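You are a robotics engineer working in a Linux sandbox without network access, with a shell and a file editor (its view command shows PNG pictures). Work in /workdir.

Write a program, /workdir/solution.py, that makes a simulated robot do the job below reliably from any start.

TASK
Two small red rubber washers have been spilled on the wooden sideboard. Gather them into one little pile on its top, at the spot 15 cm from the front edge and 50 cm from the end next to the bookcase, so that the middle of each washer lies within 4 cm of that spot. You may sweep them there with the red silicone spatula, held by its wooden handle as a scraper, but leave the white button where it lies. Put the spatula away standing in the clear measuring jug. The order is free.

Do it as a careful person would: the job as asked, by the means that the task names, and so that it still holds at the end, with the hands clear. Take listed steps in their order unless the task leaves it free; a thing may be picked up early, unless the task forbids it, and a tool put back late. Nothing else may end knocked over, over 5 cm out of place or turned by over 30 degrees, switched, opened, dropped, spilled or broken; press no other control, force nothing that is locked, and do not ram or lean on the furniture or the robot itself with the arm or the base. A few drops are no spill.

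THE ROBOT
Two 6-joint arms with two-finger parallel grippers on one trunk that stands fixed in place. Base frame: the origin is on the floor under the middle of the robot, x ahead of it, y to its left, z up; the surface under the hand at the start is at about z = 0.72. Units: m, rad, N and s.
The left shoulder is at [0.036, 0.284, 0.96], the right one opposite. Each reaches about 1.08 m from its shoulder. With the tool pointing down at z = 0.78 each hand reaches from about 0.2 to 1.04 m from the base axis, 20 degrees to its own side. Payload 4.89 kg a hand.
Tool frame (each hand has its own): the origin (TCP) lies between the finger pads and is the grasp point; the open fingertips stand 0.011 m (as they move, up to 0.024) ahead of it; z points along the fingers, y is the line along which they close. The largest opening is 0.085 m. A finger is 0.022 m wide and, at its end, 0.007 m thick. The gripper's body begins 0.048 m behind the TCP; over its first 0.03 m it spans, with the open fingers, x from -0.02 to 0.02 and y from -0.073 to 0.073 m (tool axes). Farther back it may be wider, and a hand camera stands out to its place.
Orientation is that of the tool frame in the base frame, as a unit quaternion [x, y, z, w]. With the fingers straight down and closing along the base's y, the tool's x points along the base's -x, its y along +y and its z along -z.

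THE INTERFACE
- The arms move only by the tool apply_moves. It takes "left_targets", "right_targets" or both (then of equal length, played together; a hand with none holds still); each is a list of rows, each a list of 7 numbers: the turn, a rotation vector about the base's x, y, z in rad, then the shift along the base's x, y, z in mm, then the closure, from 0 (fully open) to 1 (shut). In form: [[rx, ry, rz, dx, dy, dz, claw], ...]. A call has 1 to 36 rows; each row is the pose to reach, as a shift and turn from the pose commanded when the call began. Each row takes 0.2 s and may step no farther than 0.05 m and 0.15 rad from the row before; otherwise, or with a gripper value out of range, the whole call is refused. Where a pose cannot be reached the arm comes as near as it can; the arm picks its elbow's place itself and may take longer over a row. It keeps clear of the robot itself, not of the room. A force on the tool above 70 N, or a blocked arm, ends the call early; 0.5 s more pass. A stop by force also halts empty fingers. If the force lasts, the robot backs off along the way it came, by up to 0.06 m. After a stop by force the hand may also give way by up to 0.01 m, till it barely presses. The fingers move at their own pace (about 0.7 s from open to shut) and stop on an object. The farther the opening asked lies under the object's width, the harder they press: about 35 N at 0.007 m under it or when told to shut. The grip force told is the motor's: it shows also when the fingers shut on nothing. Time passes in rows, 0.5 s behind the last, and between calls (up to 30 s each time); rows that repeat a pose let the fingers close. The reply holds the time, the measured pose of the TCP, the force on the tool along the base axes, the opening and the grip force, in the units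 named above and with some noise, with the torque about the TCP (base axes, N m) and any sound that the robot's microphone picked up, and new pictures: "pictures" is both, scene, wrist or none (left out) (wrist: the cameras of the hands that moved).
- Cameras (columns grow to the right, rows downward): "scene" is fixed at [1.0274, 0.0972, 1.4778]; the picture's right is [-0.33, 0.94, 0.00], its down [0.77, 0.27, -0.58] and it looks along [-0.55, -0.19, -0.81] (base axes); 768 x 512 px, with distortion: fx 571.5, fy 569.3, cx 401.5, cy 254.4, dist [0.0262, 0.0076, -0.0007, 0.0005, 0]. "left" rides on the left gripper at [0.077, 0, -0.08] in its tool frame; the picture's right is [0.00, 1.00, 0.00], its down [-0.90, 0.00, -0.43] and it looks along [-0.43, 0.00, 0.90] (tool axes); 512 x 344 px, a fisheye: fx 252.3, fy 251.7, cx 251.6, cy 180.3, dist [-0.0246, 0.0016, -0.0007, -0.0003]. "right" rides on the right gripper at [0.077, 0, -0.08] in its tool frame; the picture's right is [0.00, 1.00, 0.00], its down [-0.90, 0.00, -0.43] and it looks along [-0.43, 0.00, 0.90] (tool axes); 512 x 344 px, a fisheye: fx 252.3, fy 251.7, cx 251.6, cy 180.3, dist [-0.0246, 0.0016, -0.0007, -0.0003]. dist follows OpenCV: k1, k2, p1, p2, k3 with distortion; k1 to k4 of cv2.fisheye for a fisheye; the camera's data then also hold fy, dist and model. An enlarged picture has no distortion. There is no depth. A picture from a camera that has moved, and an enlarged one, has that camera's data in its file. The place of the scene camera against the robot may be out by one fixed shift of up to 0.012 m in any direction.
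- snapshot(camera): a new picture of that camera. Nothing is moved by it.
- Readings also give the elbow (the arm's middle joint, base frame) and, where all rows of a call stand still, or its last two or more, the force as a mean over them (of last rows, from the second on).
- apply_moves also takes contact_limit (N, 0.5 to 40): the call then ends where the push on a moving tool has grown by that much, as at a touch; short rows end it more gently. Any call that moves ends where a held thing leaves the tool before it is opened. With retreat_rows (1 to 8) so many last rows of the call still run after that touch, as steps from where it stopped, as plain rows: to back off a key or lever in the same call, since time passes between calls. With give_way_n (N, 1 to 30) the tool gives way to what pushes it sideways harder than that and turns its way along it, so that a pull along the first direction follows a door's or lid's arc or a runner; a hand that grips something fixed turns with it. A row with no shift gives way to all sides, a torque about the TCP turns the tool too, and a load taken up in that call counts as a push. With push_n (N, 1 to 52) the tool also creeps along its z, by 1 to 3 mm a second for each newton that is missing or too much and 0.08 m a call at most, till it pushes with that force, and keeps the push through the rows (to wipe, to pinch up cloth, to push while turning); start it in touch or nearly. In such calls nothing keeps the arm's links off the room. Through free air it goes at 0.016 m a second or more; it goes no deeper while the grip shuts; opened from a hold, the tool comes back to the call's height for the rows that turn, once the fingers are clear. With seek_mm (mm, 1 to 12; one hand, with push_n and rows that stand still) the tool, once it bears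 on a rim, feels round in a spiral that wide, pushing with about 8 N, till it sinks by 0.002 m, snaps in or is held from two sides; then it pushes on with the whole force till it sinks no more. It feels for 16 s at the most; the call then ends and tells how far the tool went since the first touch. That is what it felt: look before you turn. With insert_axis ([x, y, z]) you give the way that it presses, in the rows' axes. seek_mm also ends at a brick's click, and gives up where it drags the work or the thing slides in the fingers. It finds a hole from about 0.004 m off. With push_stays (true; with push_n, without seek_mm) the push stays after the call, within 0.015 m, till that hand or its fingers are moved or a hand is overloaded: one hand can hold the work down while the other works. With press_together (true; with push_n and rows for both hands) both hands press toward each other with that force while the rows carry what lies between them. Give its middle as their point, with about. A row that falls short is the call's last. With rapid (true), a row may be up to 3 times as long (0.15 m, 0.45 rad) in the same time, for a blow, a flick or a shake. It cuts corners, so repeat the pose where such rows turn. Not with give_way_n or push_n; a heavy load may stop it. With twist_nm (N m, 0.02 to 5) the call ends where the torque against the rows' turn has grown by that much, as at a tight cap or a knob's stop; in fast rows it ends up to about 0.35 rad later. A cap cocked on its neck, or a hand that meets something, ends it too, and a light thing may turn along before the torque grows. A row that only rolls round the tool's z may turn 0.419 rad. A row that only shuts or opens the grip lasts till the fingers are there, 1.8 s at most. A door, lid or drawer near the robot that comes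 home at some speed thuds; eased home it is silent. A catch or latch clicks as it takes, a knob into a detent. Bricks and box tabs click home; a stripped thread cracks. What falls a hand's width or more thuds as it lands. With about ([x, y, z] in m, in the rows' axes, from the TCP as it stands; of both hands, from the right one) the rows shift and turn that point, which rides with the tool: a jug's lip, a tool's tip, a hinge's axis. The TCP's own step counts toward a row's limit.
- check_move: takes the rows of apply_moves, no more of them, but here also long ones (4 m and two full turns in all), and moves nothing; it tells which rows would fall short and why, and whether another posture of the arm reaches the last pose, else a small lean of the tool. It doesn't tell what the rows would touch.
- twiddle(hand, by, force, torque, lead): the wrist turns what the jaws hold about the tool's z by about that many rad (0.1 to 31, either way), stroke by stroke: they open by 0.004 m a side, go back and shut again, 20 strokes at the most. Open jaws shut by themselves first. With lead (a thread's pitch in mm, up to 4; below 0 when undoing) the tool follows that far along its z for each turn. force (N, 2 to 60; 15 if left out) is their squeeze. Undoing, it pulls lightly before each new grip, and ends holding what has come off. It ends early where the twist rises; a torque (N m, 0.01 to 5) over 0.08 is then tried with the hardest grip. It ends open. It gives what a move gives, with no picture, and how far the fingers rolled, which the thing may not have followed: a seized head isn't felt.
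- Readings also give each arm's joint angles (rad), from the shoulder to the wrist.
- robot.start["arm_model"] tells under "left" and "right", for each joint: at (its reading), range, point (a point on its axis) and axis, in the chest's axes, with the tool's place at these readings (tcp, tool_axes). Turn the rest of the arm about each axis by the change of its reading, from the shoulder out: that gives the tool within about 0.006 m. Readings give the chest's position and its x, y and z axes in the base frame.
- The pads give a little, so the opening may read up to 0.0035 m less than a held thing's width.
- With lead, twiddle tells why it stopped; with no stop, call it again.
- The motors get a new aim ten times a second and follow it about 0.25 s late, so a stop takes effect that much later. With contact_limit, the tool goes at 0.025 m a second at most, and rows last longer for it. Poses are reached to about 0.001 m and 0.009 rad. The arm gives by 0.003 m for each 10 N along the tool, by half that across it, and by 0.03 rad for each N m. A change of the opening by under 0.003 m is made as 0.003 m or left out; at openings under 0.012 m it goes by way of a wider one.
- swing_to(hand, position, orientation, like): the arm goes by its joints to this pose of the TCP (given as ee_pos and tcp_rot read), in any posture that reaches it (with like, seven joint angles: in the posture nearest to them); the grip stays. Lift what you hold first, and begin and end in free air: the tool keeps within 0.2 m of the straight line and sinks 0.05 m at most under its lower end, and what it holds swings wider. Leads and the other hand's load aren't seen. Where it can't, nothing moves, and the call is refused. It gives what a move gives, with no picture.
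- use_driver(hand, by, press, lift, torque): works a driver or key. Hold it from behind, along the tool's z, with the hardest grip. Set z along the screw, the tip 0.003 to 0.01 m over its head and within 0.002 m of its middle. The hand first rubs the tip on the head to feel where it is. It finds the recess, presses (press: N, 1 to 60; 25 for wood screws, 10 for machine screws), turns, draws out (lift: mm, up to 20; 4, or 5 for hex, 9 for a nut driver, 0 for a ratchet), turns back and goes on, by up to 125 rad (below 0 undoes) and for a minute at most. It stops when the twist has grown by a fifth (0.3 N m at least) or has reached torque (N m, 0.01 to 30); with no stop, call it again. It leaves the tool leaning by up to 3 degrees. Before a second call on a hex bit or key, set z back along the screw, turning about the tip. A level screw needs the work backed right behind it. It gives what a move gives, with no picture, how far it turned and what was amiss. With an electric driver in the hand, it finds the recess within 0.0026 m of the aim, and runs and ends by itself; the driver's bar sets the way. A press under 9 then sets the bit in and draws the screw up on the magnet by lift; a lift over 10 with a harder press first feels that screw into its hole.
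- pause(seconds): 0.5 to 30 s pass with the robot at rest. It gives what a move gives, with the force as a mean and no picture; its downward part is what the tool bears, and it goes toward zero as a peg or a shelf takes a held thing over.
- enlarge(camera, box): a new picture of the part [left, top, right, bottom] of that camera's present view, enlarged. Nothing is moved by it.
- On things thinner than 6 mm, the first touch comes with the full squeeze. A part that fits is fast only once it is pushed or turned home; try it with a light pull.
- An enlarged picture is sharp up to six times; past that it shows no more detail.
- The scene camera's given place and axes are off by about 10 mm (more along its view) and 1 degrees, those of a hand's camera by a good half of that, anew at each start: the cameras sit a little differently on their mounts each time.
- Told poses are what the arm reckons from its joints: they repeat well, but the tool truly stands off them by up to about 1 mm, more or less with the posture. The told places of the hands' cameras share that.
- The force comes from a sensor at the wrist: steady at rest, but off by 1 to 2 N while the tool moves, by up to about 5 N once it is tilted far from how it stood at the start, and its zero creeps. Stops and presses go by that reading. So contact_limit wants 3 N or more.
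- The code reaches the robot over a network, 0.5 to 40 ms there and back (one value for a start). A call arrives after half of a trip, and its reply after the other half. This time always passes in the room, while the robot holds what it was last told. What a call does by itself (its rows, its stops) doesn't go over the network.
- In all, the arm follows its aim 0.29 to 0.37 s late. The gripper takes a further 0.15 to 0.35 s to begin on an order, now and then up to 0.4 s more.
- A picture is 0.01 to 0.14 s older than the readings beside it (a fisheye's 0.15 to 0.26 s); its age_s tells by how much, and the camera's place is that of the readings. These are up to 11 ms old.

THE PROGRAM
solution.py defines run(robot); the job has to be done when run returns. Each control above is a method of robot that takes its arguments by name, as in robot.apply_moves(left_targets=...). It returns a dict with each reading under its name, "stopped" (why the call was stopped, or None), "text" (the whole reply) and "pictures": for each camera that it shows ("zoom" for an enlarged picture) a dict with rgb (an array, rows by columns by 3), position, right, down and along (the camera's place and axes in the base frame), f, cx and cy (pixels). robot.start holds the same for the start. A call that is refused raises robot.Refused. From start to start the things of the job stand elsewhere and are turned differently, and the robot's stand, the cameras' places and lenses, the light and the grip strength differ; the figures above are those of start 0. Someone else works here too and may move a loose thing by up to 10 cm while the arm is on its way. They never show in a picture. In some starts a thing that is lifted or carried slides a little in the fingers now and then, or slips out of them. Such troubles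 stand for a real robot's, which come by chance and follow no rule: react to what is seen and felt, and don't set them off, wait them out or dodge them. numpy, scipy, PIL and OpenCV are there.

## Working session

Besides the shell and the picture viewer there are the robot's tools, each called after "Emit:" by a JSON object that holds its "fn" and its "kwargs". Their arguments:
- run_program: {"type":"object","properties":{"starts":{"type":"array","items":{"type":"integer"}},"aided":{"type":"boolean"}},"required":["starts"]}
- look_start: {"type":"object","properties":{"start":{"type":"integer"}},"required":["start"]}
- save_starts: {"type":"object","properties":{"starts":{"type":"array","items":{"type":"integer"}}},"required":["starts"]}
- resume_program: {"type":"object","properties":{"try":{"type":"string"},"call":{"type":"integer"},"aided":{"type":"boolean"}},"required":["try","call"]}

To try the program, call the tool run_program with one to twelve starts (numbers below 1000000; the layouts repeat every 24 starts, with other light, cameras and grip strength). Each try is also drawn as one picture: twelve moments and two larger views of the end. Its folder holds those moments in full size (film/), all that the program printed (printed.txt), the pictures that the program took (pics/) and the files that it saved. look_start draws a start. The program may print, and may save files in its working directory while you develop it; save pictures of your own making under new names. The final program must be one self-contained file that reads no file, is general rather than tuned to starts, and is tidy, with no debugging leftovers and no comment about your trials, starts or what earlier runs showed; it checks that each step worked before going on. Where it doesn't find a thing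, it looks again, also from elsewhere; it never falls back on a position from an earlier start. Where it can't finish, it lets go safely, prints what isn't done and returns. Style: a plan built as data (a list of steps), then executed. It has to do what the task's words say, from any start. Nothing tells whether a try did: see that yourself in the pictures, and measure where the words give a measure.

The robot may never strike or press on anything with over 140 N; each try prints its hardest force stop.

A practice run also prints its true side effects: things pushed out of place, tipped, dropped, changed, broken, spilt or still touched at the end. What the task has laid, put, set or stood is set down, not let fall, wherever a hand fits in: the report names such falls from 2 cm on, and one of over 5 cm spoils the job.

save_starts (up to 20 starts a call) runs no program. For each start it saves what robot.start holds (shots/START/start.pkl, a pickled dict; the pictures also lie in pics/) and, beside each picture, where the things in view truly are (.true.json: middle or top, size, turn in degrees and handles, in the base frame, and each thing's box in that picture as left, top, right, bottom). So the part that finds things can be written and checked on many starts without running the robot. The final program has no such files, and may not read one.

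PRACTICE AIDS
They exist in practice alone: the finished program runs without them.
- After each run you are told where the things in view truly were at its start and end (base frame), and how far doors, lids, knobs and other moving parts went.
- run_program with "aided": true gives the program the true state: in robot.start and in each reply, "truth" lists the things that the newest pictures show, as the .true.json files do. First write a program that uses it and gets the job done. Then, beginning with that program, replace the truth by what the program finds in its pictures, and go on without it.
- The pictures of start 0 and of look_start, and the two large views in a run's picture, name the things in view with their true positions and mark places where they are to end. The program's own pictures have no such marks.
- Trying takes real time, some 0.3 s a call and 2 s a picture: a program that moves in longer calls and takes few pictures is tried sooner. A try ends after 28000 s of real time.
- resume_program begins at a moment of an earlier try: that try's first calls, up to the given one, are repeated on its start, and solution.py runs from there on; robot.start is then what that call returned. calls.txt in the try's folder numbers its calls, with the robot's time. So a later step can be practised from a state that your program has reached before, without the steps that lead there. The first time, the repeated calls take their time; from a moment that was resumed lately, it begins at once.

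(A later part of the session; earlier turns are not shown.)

```bash
cd /workdir && cat src/p6_sweep.py
```

```text
# ---------------------------------------------------------------------------- sweeping

# The blade skims just over the top with its tip trailing a little, so that it rides up rather than
# digs in where a washer sticks. A stroke's style is the blade's tilt, the face that pushes, and how
# far behind the washer and to its side the blade comes down.
Style = namedtuple('Style', 'tilt face behind aside cost')
STYLES = [Style(np.radians(tilt), face, behind, aside, tilt_cost + face_cost + place_cost)
          for tilt, tilt_cost in ((-6, 0), (3, 0.6))
          for face, face_cost in ((1, 0), (-1, 0.2))
          for behind, aside, place_cost in ((0.028, 0, 0), (0.022, 0, 0.05), (0.022, 0.012, 0.7), (0.022, -0.012, 0.7))]
SKIM, BLADE_HOVER, BLADE_TO_WASHER, WASHERS_APART = 0.0007, 0.022, 0.0155, 0.026
LONGEST_STROKE, LONGEST_PUSH, PUSH_STEP = 0.1, 0.022, 0.005
EXPOSURE_WEIGHT = 8

Stroke = namedtuple('Stroke', 'cost style blade target')
Stroke.__doc__ = """A straight stroke: the blade's pose at its start, and where the washer is to go."""


def blade_paths(room, washer, target):
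    """For each style: the blade's poses along a stroke, and its cost, which is high where they are exposed."""
    washer, target = washer[..., None, None, :], target[..., None, None, :]
    way, length = unit(level(target - washer)), gap(target, washer)[..., 0]
    tilt, face, behind, aside, cost = np.array(STYLES).T[..., None, None]
    part = np.linspace(0, 1, 4)[:, None]
    tips = level((1 - part) * (washer - behind * way) + part * (target - BLADE_TO_WASHER * way)) + TOP_Z * UP
    blades = pose_of(tips + aside * np.cross(UP, way), face * way, np.sin(tilt) * way - np.cos(tilt) * UP)
    exposed = 1 + EXPOSURE_WEIGHT * room.exposure(blades).mean(-1)
    return blades, (1 + length / LONGEST_STROKE) / 2 * (cost.ravel() + 0.06 * exposed) + length * exposed


def best_stroke(job, name, washer, target):
    """The best stroke from here to the target that the arm can make, or None. After a stall it may be tighter."""
    hand, least = job.left, -0.004 if job.stalls[sweep] > 1 else 0
    blades, cost = blade_paths(job.room, washer, target)
    tools = shifted((blades @ np.linalg.inv(hand.hold))[:, :, None], np.array([0.001, BLADE_HOVER])[:, None] * UP)
    cost += 0.1 * hand.arm.toil(hand.pose, tools[:, 0, 1])
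    cost += 0.15 * np.array([job.stalls[style.tilt, style.face] for style in STYLES])
    cost[~hand.arm.reaches(tools).all((1, 2)) | (job.room.board.inset(blades[:, 0, :3, 3]) < 0.002)] = np.inf
    for index in np.argsort(cost)[:np.isfinite(cost).sum()]:
        if (hand.room_left(tools[index, 0], (name,)).min() > least
                and hand.room_left(tools[index, 1:], (0, 1)).min() > least):
            return Stroke(cost[index], STYLES[index], blades[index, 0], target)
    return None


def strokes_along(job, name, washer, target):
    """The strokes that take a washer straight to the target, or None."""
    line = np.linspace(washer, target, 30)
    if any(distance.min() < min(distance[0], WASHER_RADIUS + 0.008) - 1e-4 for obstacle, distance
           in job.room.distances(line).items() if obstacle in ('jug', 'metronome', 'button')):
        return None
    stops = np.linspace(washer, target, int(np.ceil(gap(washer, target) / LONGEST_STROKE)) + 1)
    strokes = list(itertools.takewhile(bool, (best_stroke(job, name, *part) for part in zip(stops, stops[1:]))))
    return strokes if len(strokes) == len(stops) - 1 else None


def pushed_along(other, washer, targets):
    """Where the other washer ends when this one is swept straight to each target, and the cost of jostling it."""
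    way = unit(level(targets - washer))
    ahead = np.sum((other - washer) * way, -1)
    aside = np.abs(np.cross(way, other - washer)[..., 2])
    front = gap(targets, washer) + np.sqrt(np.maximum(WASHERS_APART ** 2 - aside ** 2, 0))
    caught = (ahead > -0.03) & (aside < BLADE_HALF_WIDTH + WASHER_RADIUS + 0.003)
    shift = np.where(caught, np.maximum(front - ahead, 0), 0)
    return other + shift[..., None] * way, 3 * shift + 0.15 * (caught & (ahead < front + 0.003))


def plan_stroke(job, name):
    """The first stroke on the best way to the pile: straight, or round one corner."""
    room, washer = job.room, job.room.washers[name]
    spot, other = level(room.spot) + washer[2] * UP, room.washers.get(1 - name, washer + 1)
    radius, angle = grid((0.004, 0.008, 0.012, 0.016), np.radians(np.arange(0, 360, 30)))
    goals = spot + radius[:, None] * heading(angle)
    corners = top_cells(room.board, 0.02, WASHER_HEIGHT / 2).reshape(-1, 3)
    out, back = gap(corners, washer), gap(corners, spot)
    corners = corners[(room.board.inset(corners) > 0.045) & (out > 0.025) & (back > 0.04)
                      & (out + back < gap(washer, spot) + 0.3)]

    def ways_from(start, count):
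        """The best goals from this place, each with how untidy it leaves the pile."""
        moved, jostling = pushed_along(other, start, goals)
        partner = moved if gap(other, spot) < 0.06 else goals + WASHERS_APART * unit(level(other - spot))
        untidy = (gap(goals, spot) ** 2 + gap(partner, spot) ** 2) / 0.004 + jostling
        untidy[gap(goals, start) < 0.006] = np.inf
        return [(untidy[index], goals[index]) for index in np.argsort(untidy)[:count]]

    ways = [(untidy, [washer, goal]) for untidy, goal in ways_from(washer, 12)]
    ways += [(untidy + 0.2 + pushed_along(other, washer, corner)[1], [washer, corner, goal])
             for corner in corners for untidy, goal in ways_from(corner, 2)]
    bounds = [extra + blade_paths(room, np.array(way[:-1]), np.array(way[1:]))[1].min(-1).sum() for extra, way in ways]
    best, first, tries = np.inf, None, 0
    for index in np.argsort(bounds):
        if bounds[index] > best or tries > 15:
            break
        extra, way = ways[index]
        legs = list(itertools.takewhile(bool, (strokes_along(job, name, *leg) for leg in zip(way, way[1:]))))
        cost = extra + sum(stroke.cost for leg in legs for stroke in leg)
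        if len(legs) == len(way) - 1 and cost < best:
            best, first = cost, legs[0][0]._replace(target=way[1])
        tries += first is not None
    if first is None:
        raise Setback('no way was found to sweep a washer to the spot')
    return first


def set_blade_down(hand, blade):
    """Feel for the top, which also tells how far the spatula stands out of the fingers."""
    tools = shifted(blade @ np.linalg.inv(hand.hold), np.array([0.006, -0.015])[:, None] * UP)
    touched = hand.move(tools, (0.004, 0.001), limit=3)
    height = hand.tip[2] - TOP_Z
    hand.hold = shifted(hand.hold, height * hand.hold[:3, 2])
    if not touched or height > 0.012:
        raise Setback('the blade did not find the top where it should be')


def next_push(job, name, stroke, way):
    """The tool's poses for a push on toward the target, and the washer's shift; None if it can't go on.

    The blade first backs off, and is set right in its tilt and height, with its middle behind the washer.
    """
    hand, washer = job.left, job.room.washers[name]
    offset, remaining = level(washer - hand.tip), level(stroke.target - washer)
    ahead, aside = offset @ way, offset - (offset @ way) * way
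    if (not 0.006 < ahead < 0.045 or np.linalg.norm(aside) > 0.02
            or remaining @ way < max(0.9 * np.linalg.norm(remaining), 0.004)):
        return None
    advance = remaining / np.ceil(np.linalg.norm(remaining) / LONGEST_PUSH)
    back = min(ahead - BLADE_TO_WASHER - 0.004, 0) * way
    for centring in (aside, 0 * aside):
        tips = level(hand.tip + centring + np.linspace(back, (ahead - BLADE_TO_WASHER) * way + advance, 5))
        blades = pose_of(tips + (TOP_Z + SKIM) * UP, stroke.blade[:3, 0], stroke.blade[:3, 2])
        tools = blades @ np.linalg.inv(hand.hold)
        if hand.room_left(shifted(tools, 0.002 * UP), (0, 1)).min() > -0.005:
            return [shifted(hand.pose, back), tools[0], tools[-1]], advance
    return None


def strays(job):
    """The washers that are still to be swept, the nearest to the spot first."""
    room = job.room
    allowed = 0.026 if job.rounds[sweep] < 16 else SPOT_RADIUS - 0.008
    away = {name: gap(place, room.spot) for name, place in room.washers.items() if name not in room.missing}
    return sorted((name for name in away if away[name] > allowed), key=away.get)


def gathered(job):
    room = job.room
    return not room.missing & {0, 1} and all(gap(place, room.spot) < SPOT_RADIUS - 0.004
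                                             for place in room.washers.values())


def sweep(job):
    """Set the blade down behind a washer, push for as long as it goes along, and look where it has come to."""
    hand, room, name = job.left, job.room, strays(job)[0]
    job.stalls[sweep] += 1
    if job.stalls[sweep] % 5 == 0:
        put_down(job)
        raise Setback('the strokes get nowhere, so the spatula is taken anew')
    stroke, start = plan_stroke(job, name), room.washers[name]
    way = unit(level(stroke.target - start))
    job.stalls[stroke.style.tilt, stroke.style.face] += 1
    hand.travel(shifted(stroke.blade @ np.linalg.inv(hand.hold), BLADE_HOVER * UP))
    job.look(hand)
    if gap(room.washers[name], start) > 0.007 or not hand.holds_as_scraper():
        return
    set_blade_down(hand, stroke.blade)
    touched_with, unseen, going = hand.hold, 0, True
    while going and (push := next_push(job, name, stroke, way)):
        before = room.washers[name]
        if not hand.move(push[0], PUSH_STEP, limit=4):
            room.washers[name] = before + push[1]
        unseen = 0 if name in job.look(hand) else unseen + 1
        going = unseen < 3 and gap(room.washers[name], before) > 0.003 and effort(hand.hold, touched_with) < 0.04
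    hand.move(shifted(hand.pose, np.array([0.002, BLADE_HOVER])[:, None] * UP - 0.008 * way), 0.012)
    if name not in job.look(hand):
        job.confirm(name, hand, room.washers[name])
    if gap(room.washers[name], start) > min(0.3 * gap(start, stroke.target), 0.012):
        job.stalls.clear()
```

```bash
cd /workdir && ls runs/041_start208/pics/*.png | sed 's/.*\///; s/.png//' | tr '\n' ' '; echo; sed -n '118,311p' runs/041_start208/calls.txt | awk '{printf "%s:%s%s ", $1,$2,substr($4,1,1)}'; cat dev/mont.py
```

```text
000_left 000_right 000_scene 004_scene 005_left 006_right 009_left 011_left 014_left 016_left 019_left 023_left 024_scene 034_left 035_scene 038_left 039_scene 049_left 050_scene 052_left 053_scene 067_left 068_scene 070_left 071_scene 080_left 081_scene 085_left 086_scene 088_left 089_scene 091_left 092_scene 095_left 096_scene 098_left 099_scene 101_left 102_scene 104_left 105_scene 107_left 108_scene 110_left 111_scene 118_left 119_scene 121_left 122_scene 124_left 125_scene 127_left 128_scene 130_left 131_scene 133_left 134_scene 136_left 137_scene 139_left 140_scene 142_left 143_scene 145_left 146_scene 148_left 149_scene 151_left 152_scene 154_left 155_scene 157_left 158_scene 160_left 161_scene 163_left 164_scene 166_left 167_scene 169_left 170_scene 172_left 173_scene 175_left 176_scene 184_left 185_scene 188_left 189_scene 191_left 192_scene 194_left 195_scene 197_left 198_scene 200_left 201_scene 203_left 204_scene 206_left 207_scene 209_left 210_scene 212_left 213_scene 216_left 217_scene 219_left 220_scene 222_left 223_scene 225_left 226_scene 228_left 229_scene 233_left 234_scene 237_left 238_scene 249_left 250_scene 252_left 253_scene 261_left 262_scene 265_left 266_scene 276_left 277_scene 279_left 280_scene 287_left 288_scene 291_left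 292_scene 294_left 295_scene 297_left 298_scene 300_left 301_scene 303_left 304_scene 306_left 307_scene 309_left 310_scene 313_left 314_scene 316_left 317_scene 320_left 321_scene 325_left 326_scene 328_left 329_scene 
118:200.7a 119:200.7s 120:200.7s 121:204.6a 122:204.7s 123:204.7s 124:208.1a 125:208.1s 126:208.2s 127:211.6a 128:211.7s 129:211.7s 130:215.3a 131:215.3s 132:215.4s 133:220.5a 134:220.5s 135:220.6s 136:225.1a 137:225.2s 138:225.2s 139:228.6a 140:228.7s 141:228.7s 142:232.2a 143:232.2s 144:232.3s 145:235.7a 146:235.8s 147:235.8s 148:240.3a 149:240.3s 150:240.3s 151:245.1a 152:245.1s 153:245.1s 154:248.6a 155:248.6s 156:248.7s 157:252.4a 158:252.5s 159:252.5s 160:254.4a 161:257.0a 162:258.6a 163:260.2a 164:268.7a 165:272.9a 166:272.9s 167:272.9s 168:276.6a 169:279.8a 170:279.8s 171:279.9s 172:283.4a 173:283.4s 174:283.4s 175:286.8a 176:286.8s 177:286.9s 178:290.2a 179:290.3s 180:290.3s 181:293.8a 182:293.9s 183:293.9s 184:297.5a 185:297.5s 186:297.6s 187:300.8a 188:300.9s 189:300.9s 190:303.2a 191:303.2s 192:303.3s 193:309.3a 194:309.3s 195:309.4s 196:313.7a 197:316.9a 198:317.0s 199:317.0s 200:320.4a 201:320.4s 202:320.4s 203:323.6a 204:323.6s 205:323.6s 206:326.0a 207:326.0s 208:326.1s 209:330.9a 210:330.9s 211:330.9s 212:335.3a 213:336.9a 214:339.0a 215:339.0s 216:339.1s 217:344.5a 218:350.4a 219:350.4s 220:350.4s 221:352.2a 222:354.8a 223:356.4a 224:358.1a 225:361.1a 226:364.5a 227:366.1a 228:367.9a 229:369.6a 230:369.6s 231:369.7s 232:373.2a 233:373.2s 234:373.2s 235:375.1a 236:377.7a 237:379.3a 238:380.9a 239:387.6a 240:389.4a 241:391.4a 242:391.4s 243:391.5s 244:396.5a 245:402.0a 246:402.1s 247:402.1s 248:404.0a 249:406.6a 250:408.2a 251:409.8a 252:413.0a 253:416.4a 254:418.5a 255:420.1a 256:421.8a 257:421.8s 258:421.9s 259:425.2a 260:425.3s 261:425.3s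 262:427.2a 263:429.8a 264:431.4a 265:433.0a 266:439.1a 267:443.3a 268:443.4s 269:443.4s 270:446.8a 271:450.1a 272:450.1s 273:450.1s 274:453.4a 275:453.5s 276:453.5s 277:457.0a 278:457.0s 279:457.1s 280:459.4a 281:459.4s 282:459.5s 283:465.6a 284:465.6s 285:465.6s 286:468.1a 287:468.1s 288:468.2s 289:475.1a 290:475.1s 291:475.2s 292:484.5a 293:491.7a 294:491.8s 295:491.8s 296:493.6a 297:493.6s 298:493.6s 299:502.0a 300:504.4a 301:504.4s 302:504.5s 303:506.6a 304:509.4a 305:512.4a 306:512.5s 307:512.5s 308:515.5a 309:515.5s 310:515.6s 311:520.7a import sys
from PIL import Image
def mont(files,out='/tmp/a.png',cols=3,size=(512,344)):
    rows=(len(files)+cols-1)//cols
    M=Image.new('RGB',(cols*size[0],rows*size[1]))
    for i,f in enumerate(files): M.paste(Image.open(f).convert('RGB').resize(size),((i%cols)*size[0],(i//cols)*size[1]))
    M.save(out)
if __name__=='__main__':
    d=sys.argv[1]; mont([f'{d}/pics/{n}.png' for n in sys.argv[2:]])
```

```bash
cd /workdir && python3 dev/mont.py runs/041_start208 280_scene 287_left 288_scene 291_left 292_scene 294_left 295_scene 297_left 298_scene 300_left 301_scene 303_left
```

```text
(no output)
```

View /tmp/a.png

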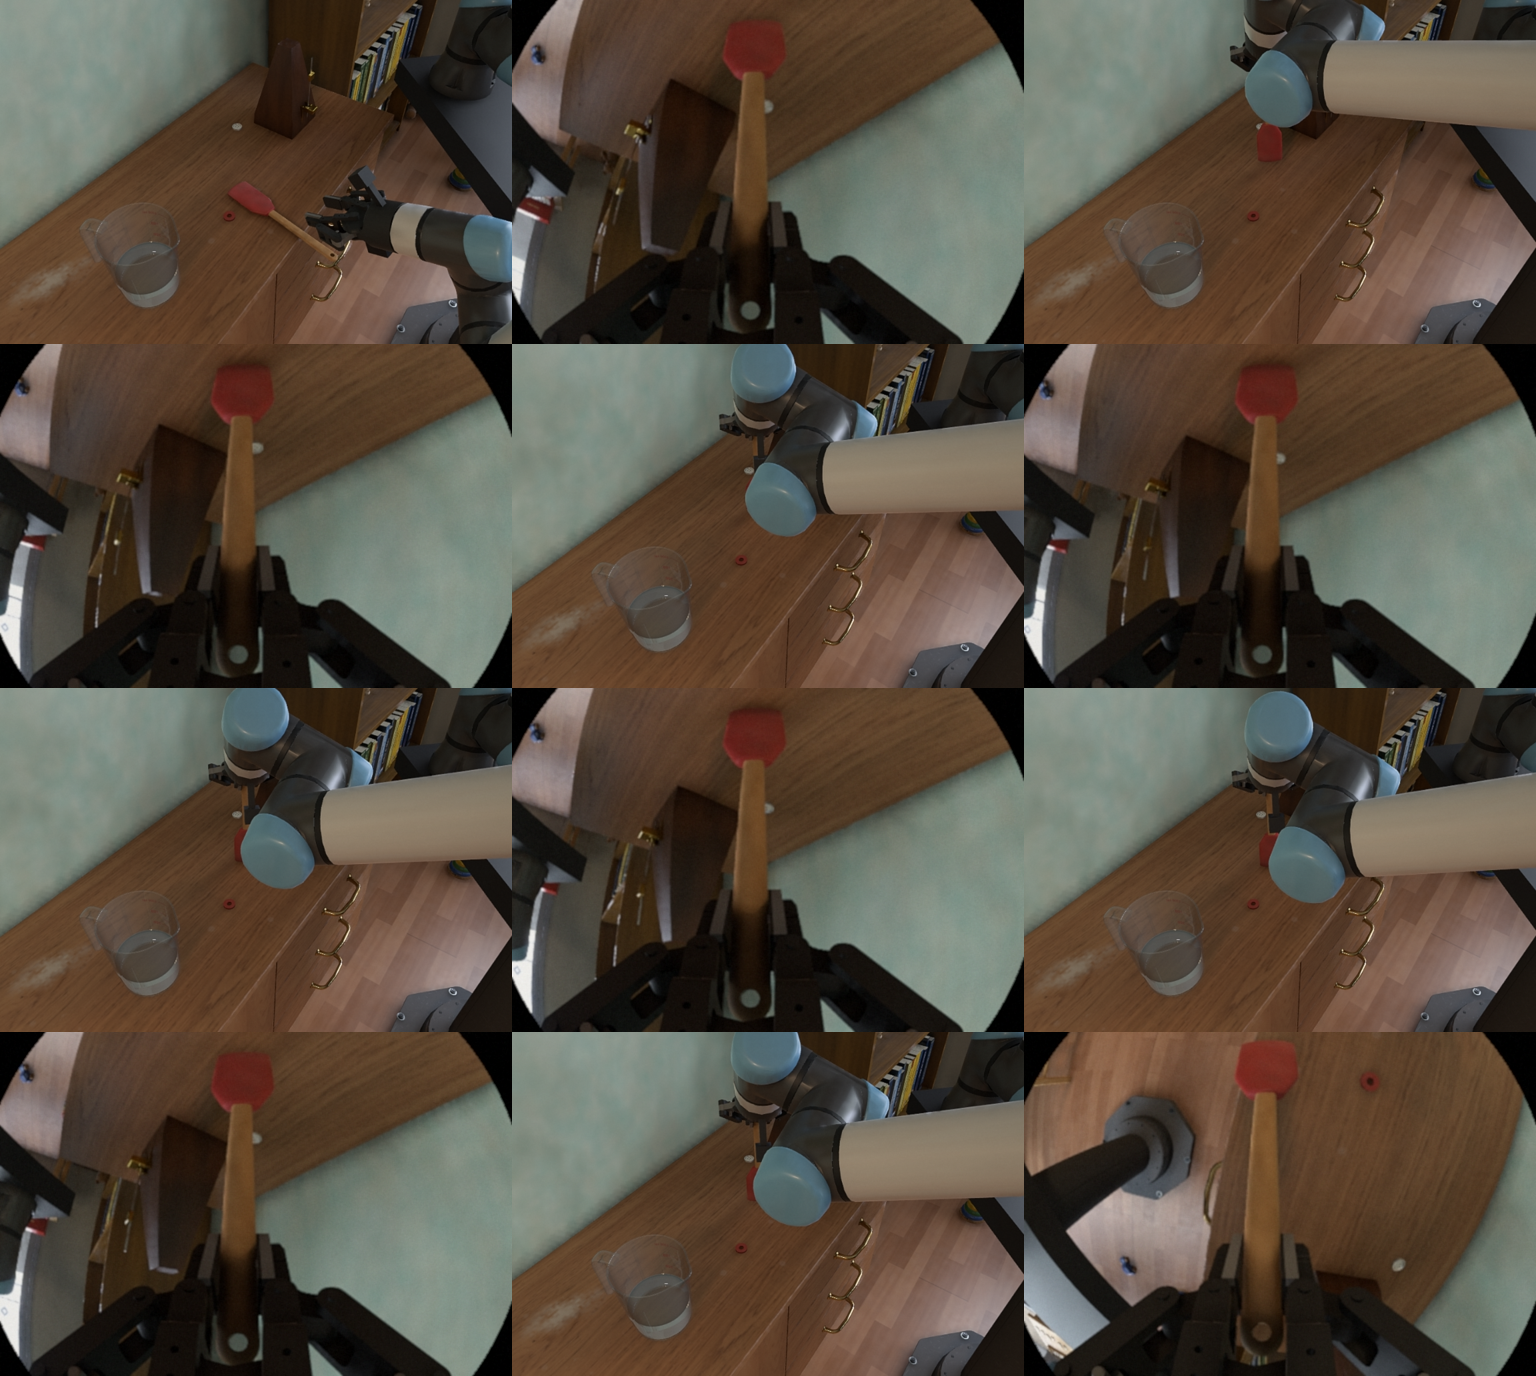

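```bash
cd /workdir && python3 dev/mont.py runs/041_start208 213_scene 216_left 217_scene 219_left 220_scene 222_left 225_left 228_left 229_scene 233_left 234_scene 238_scene
```

```text
(no output)
```

View /tmp/a.png

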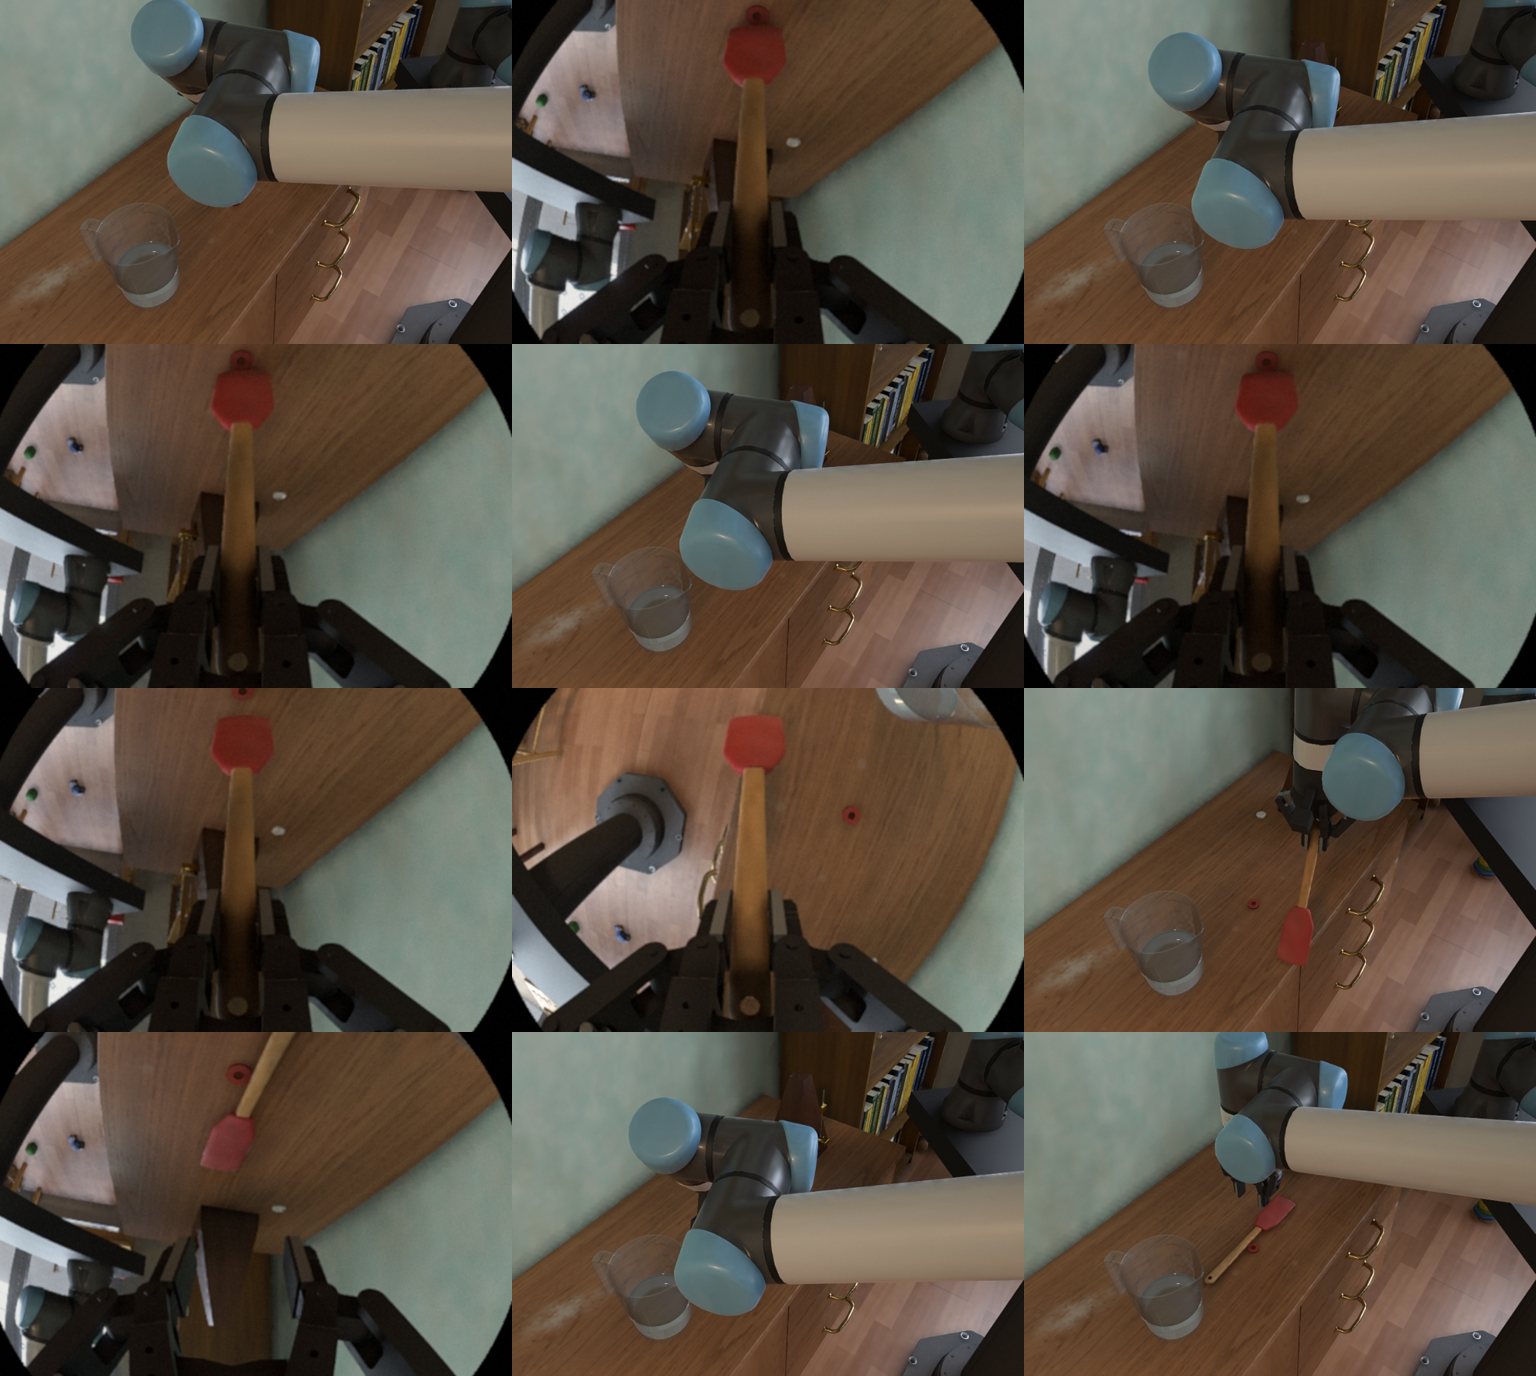

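```bash
cd /workdir && python3 dev/mont.py runs/041_start208 071_scene 080_left 085_left 088_left 091_left 095_left 098_left 101_left 104_left 107_left 110_left 119_scene
```

```text
(no output)
```

View /tmp/a.png

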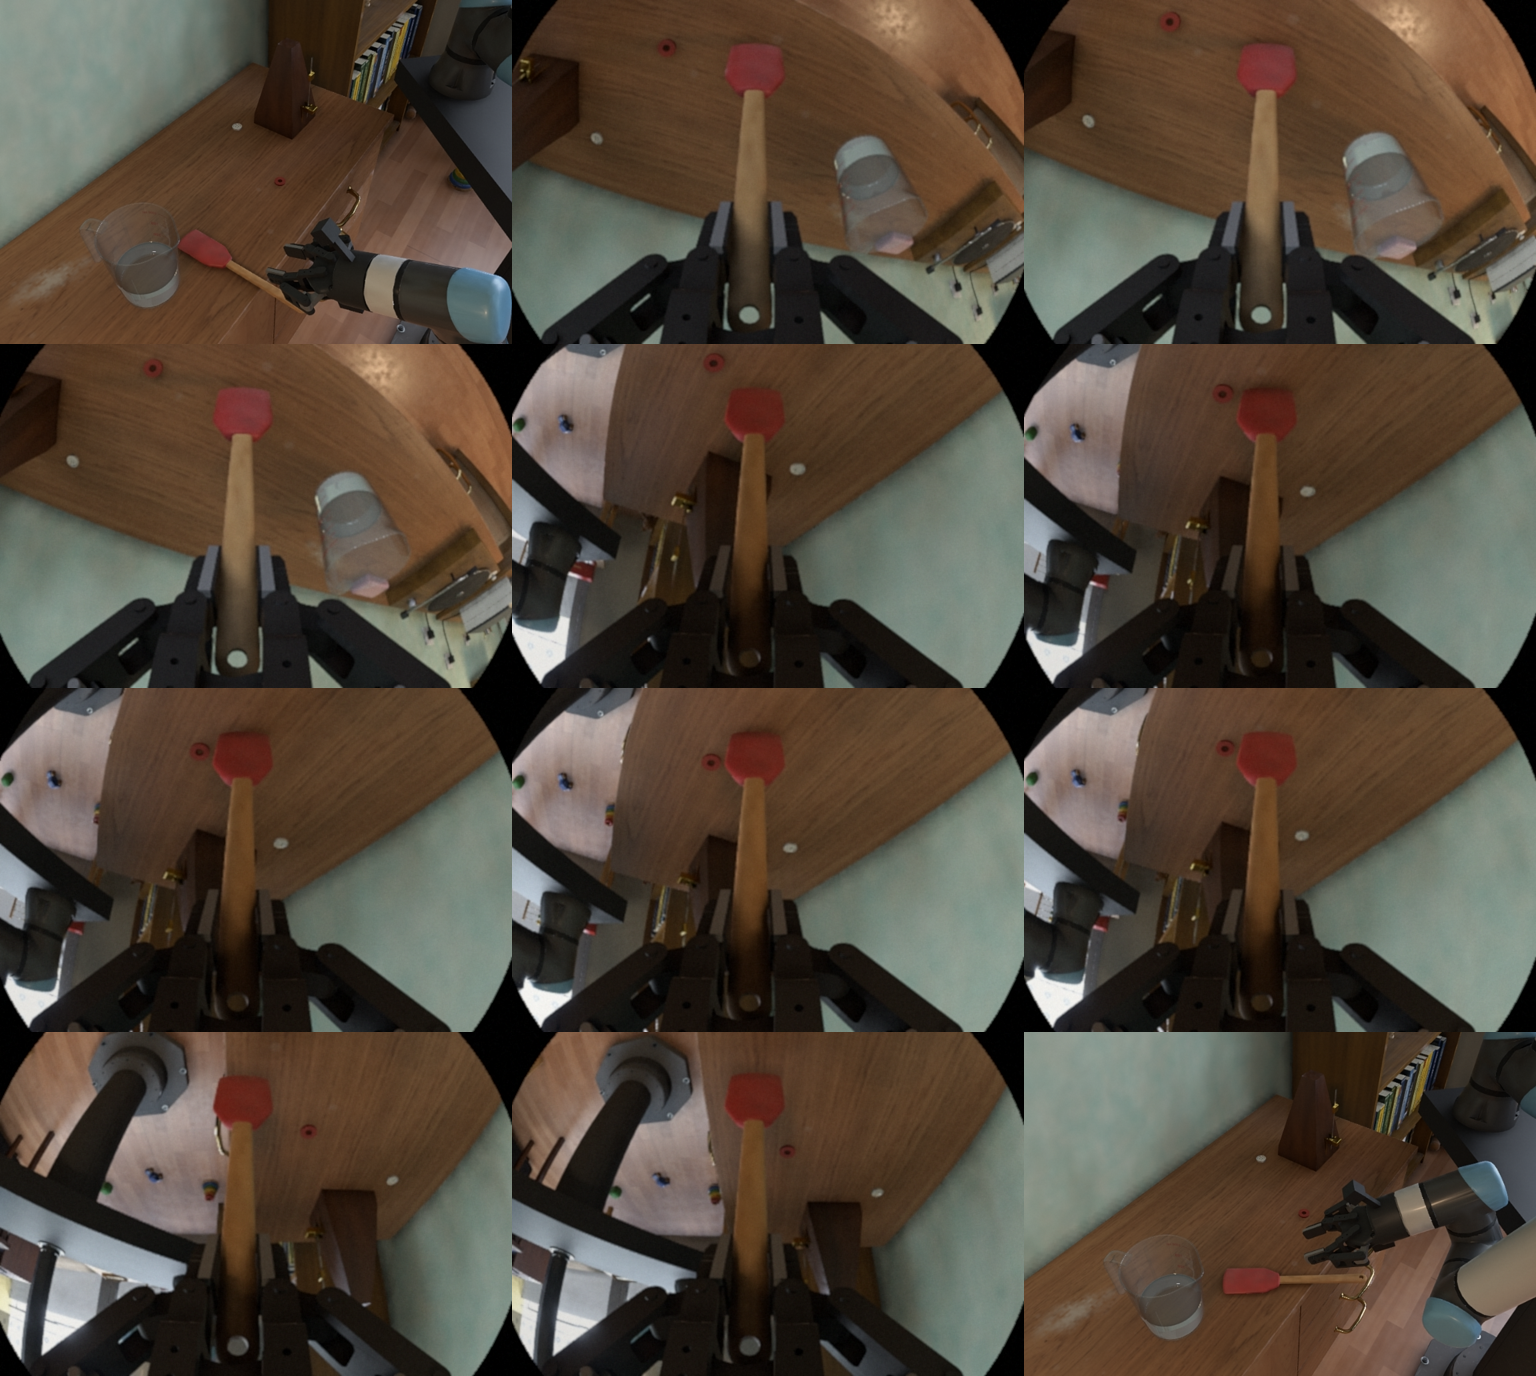

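```bash
cd /workdir && python3 dev/mont.py runs/041_start208 004_scene 023_left 024_scene 034_left 035_scene 038_left 039_scene 049_left 050_scene 052_left 053_scene 068_scene
```

```text
(no output)
```

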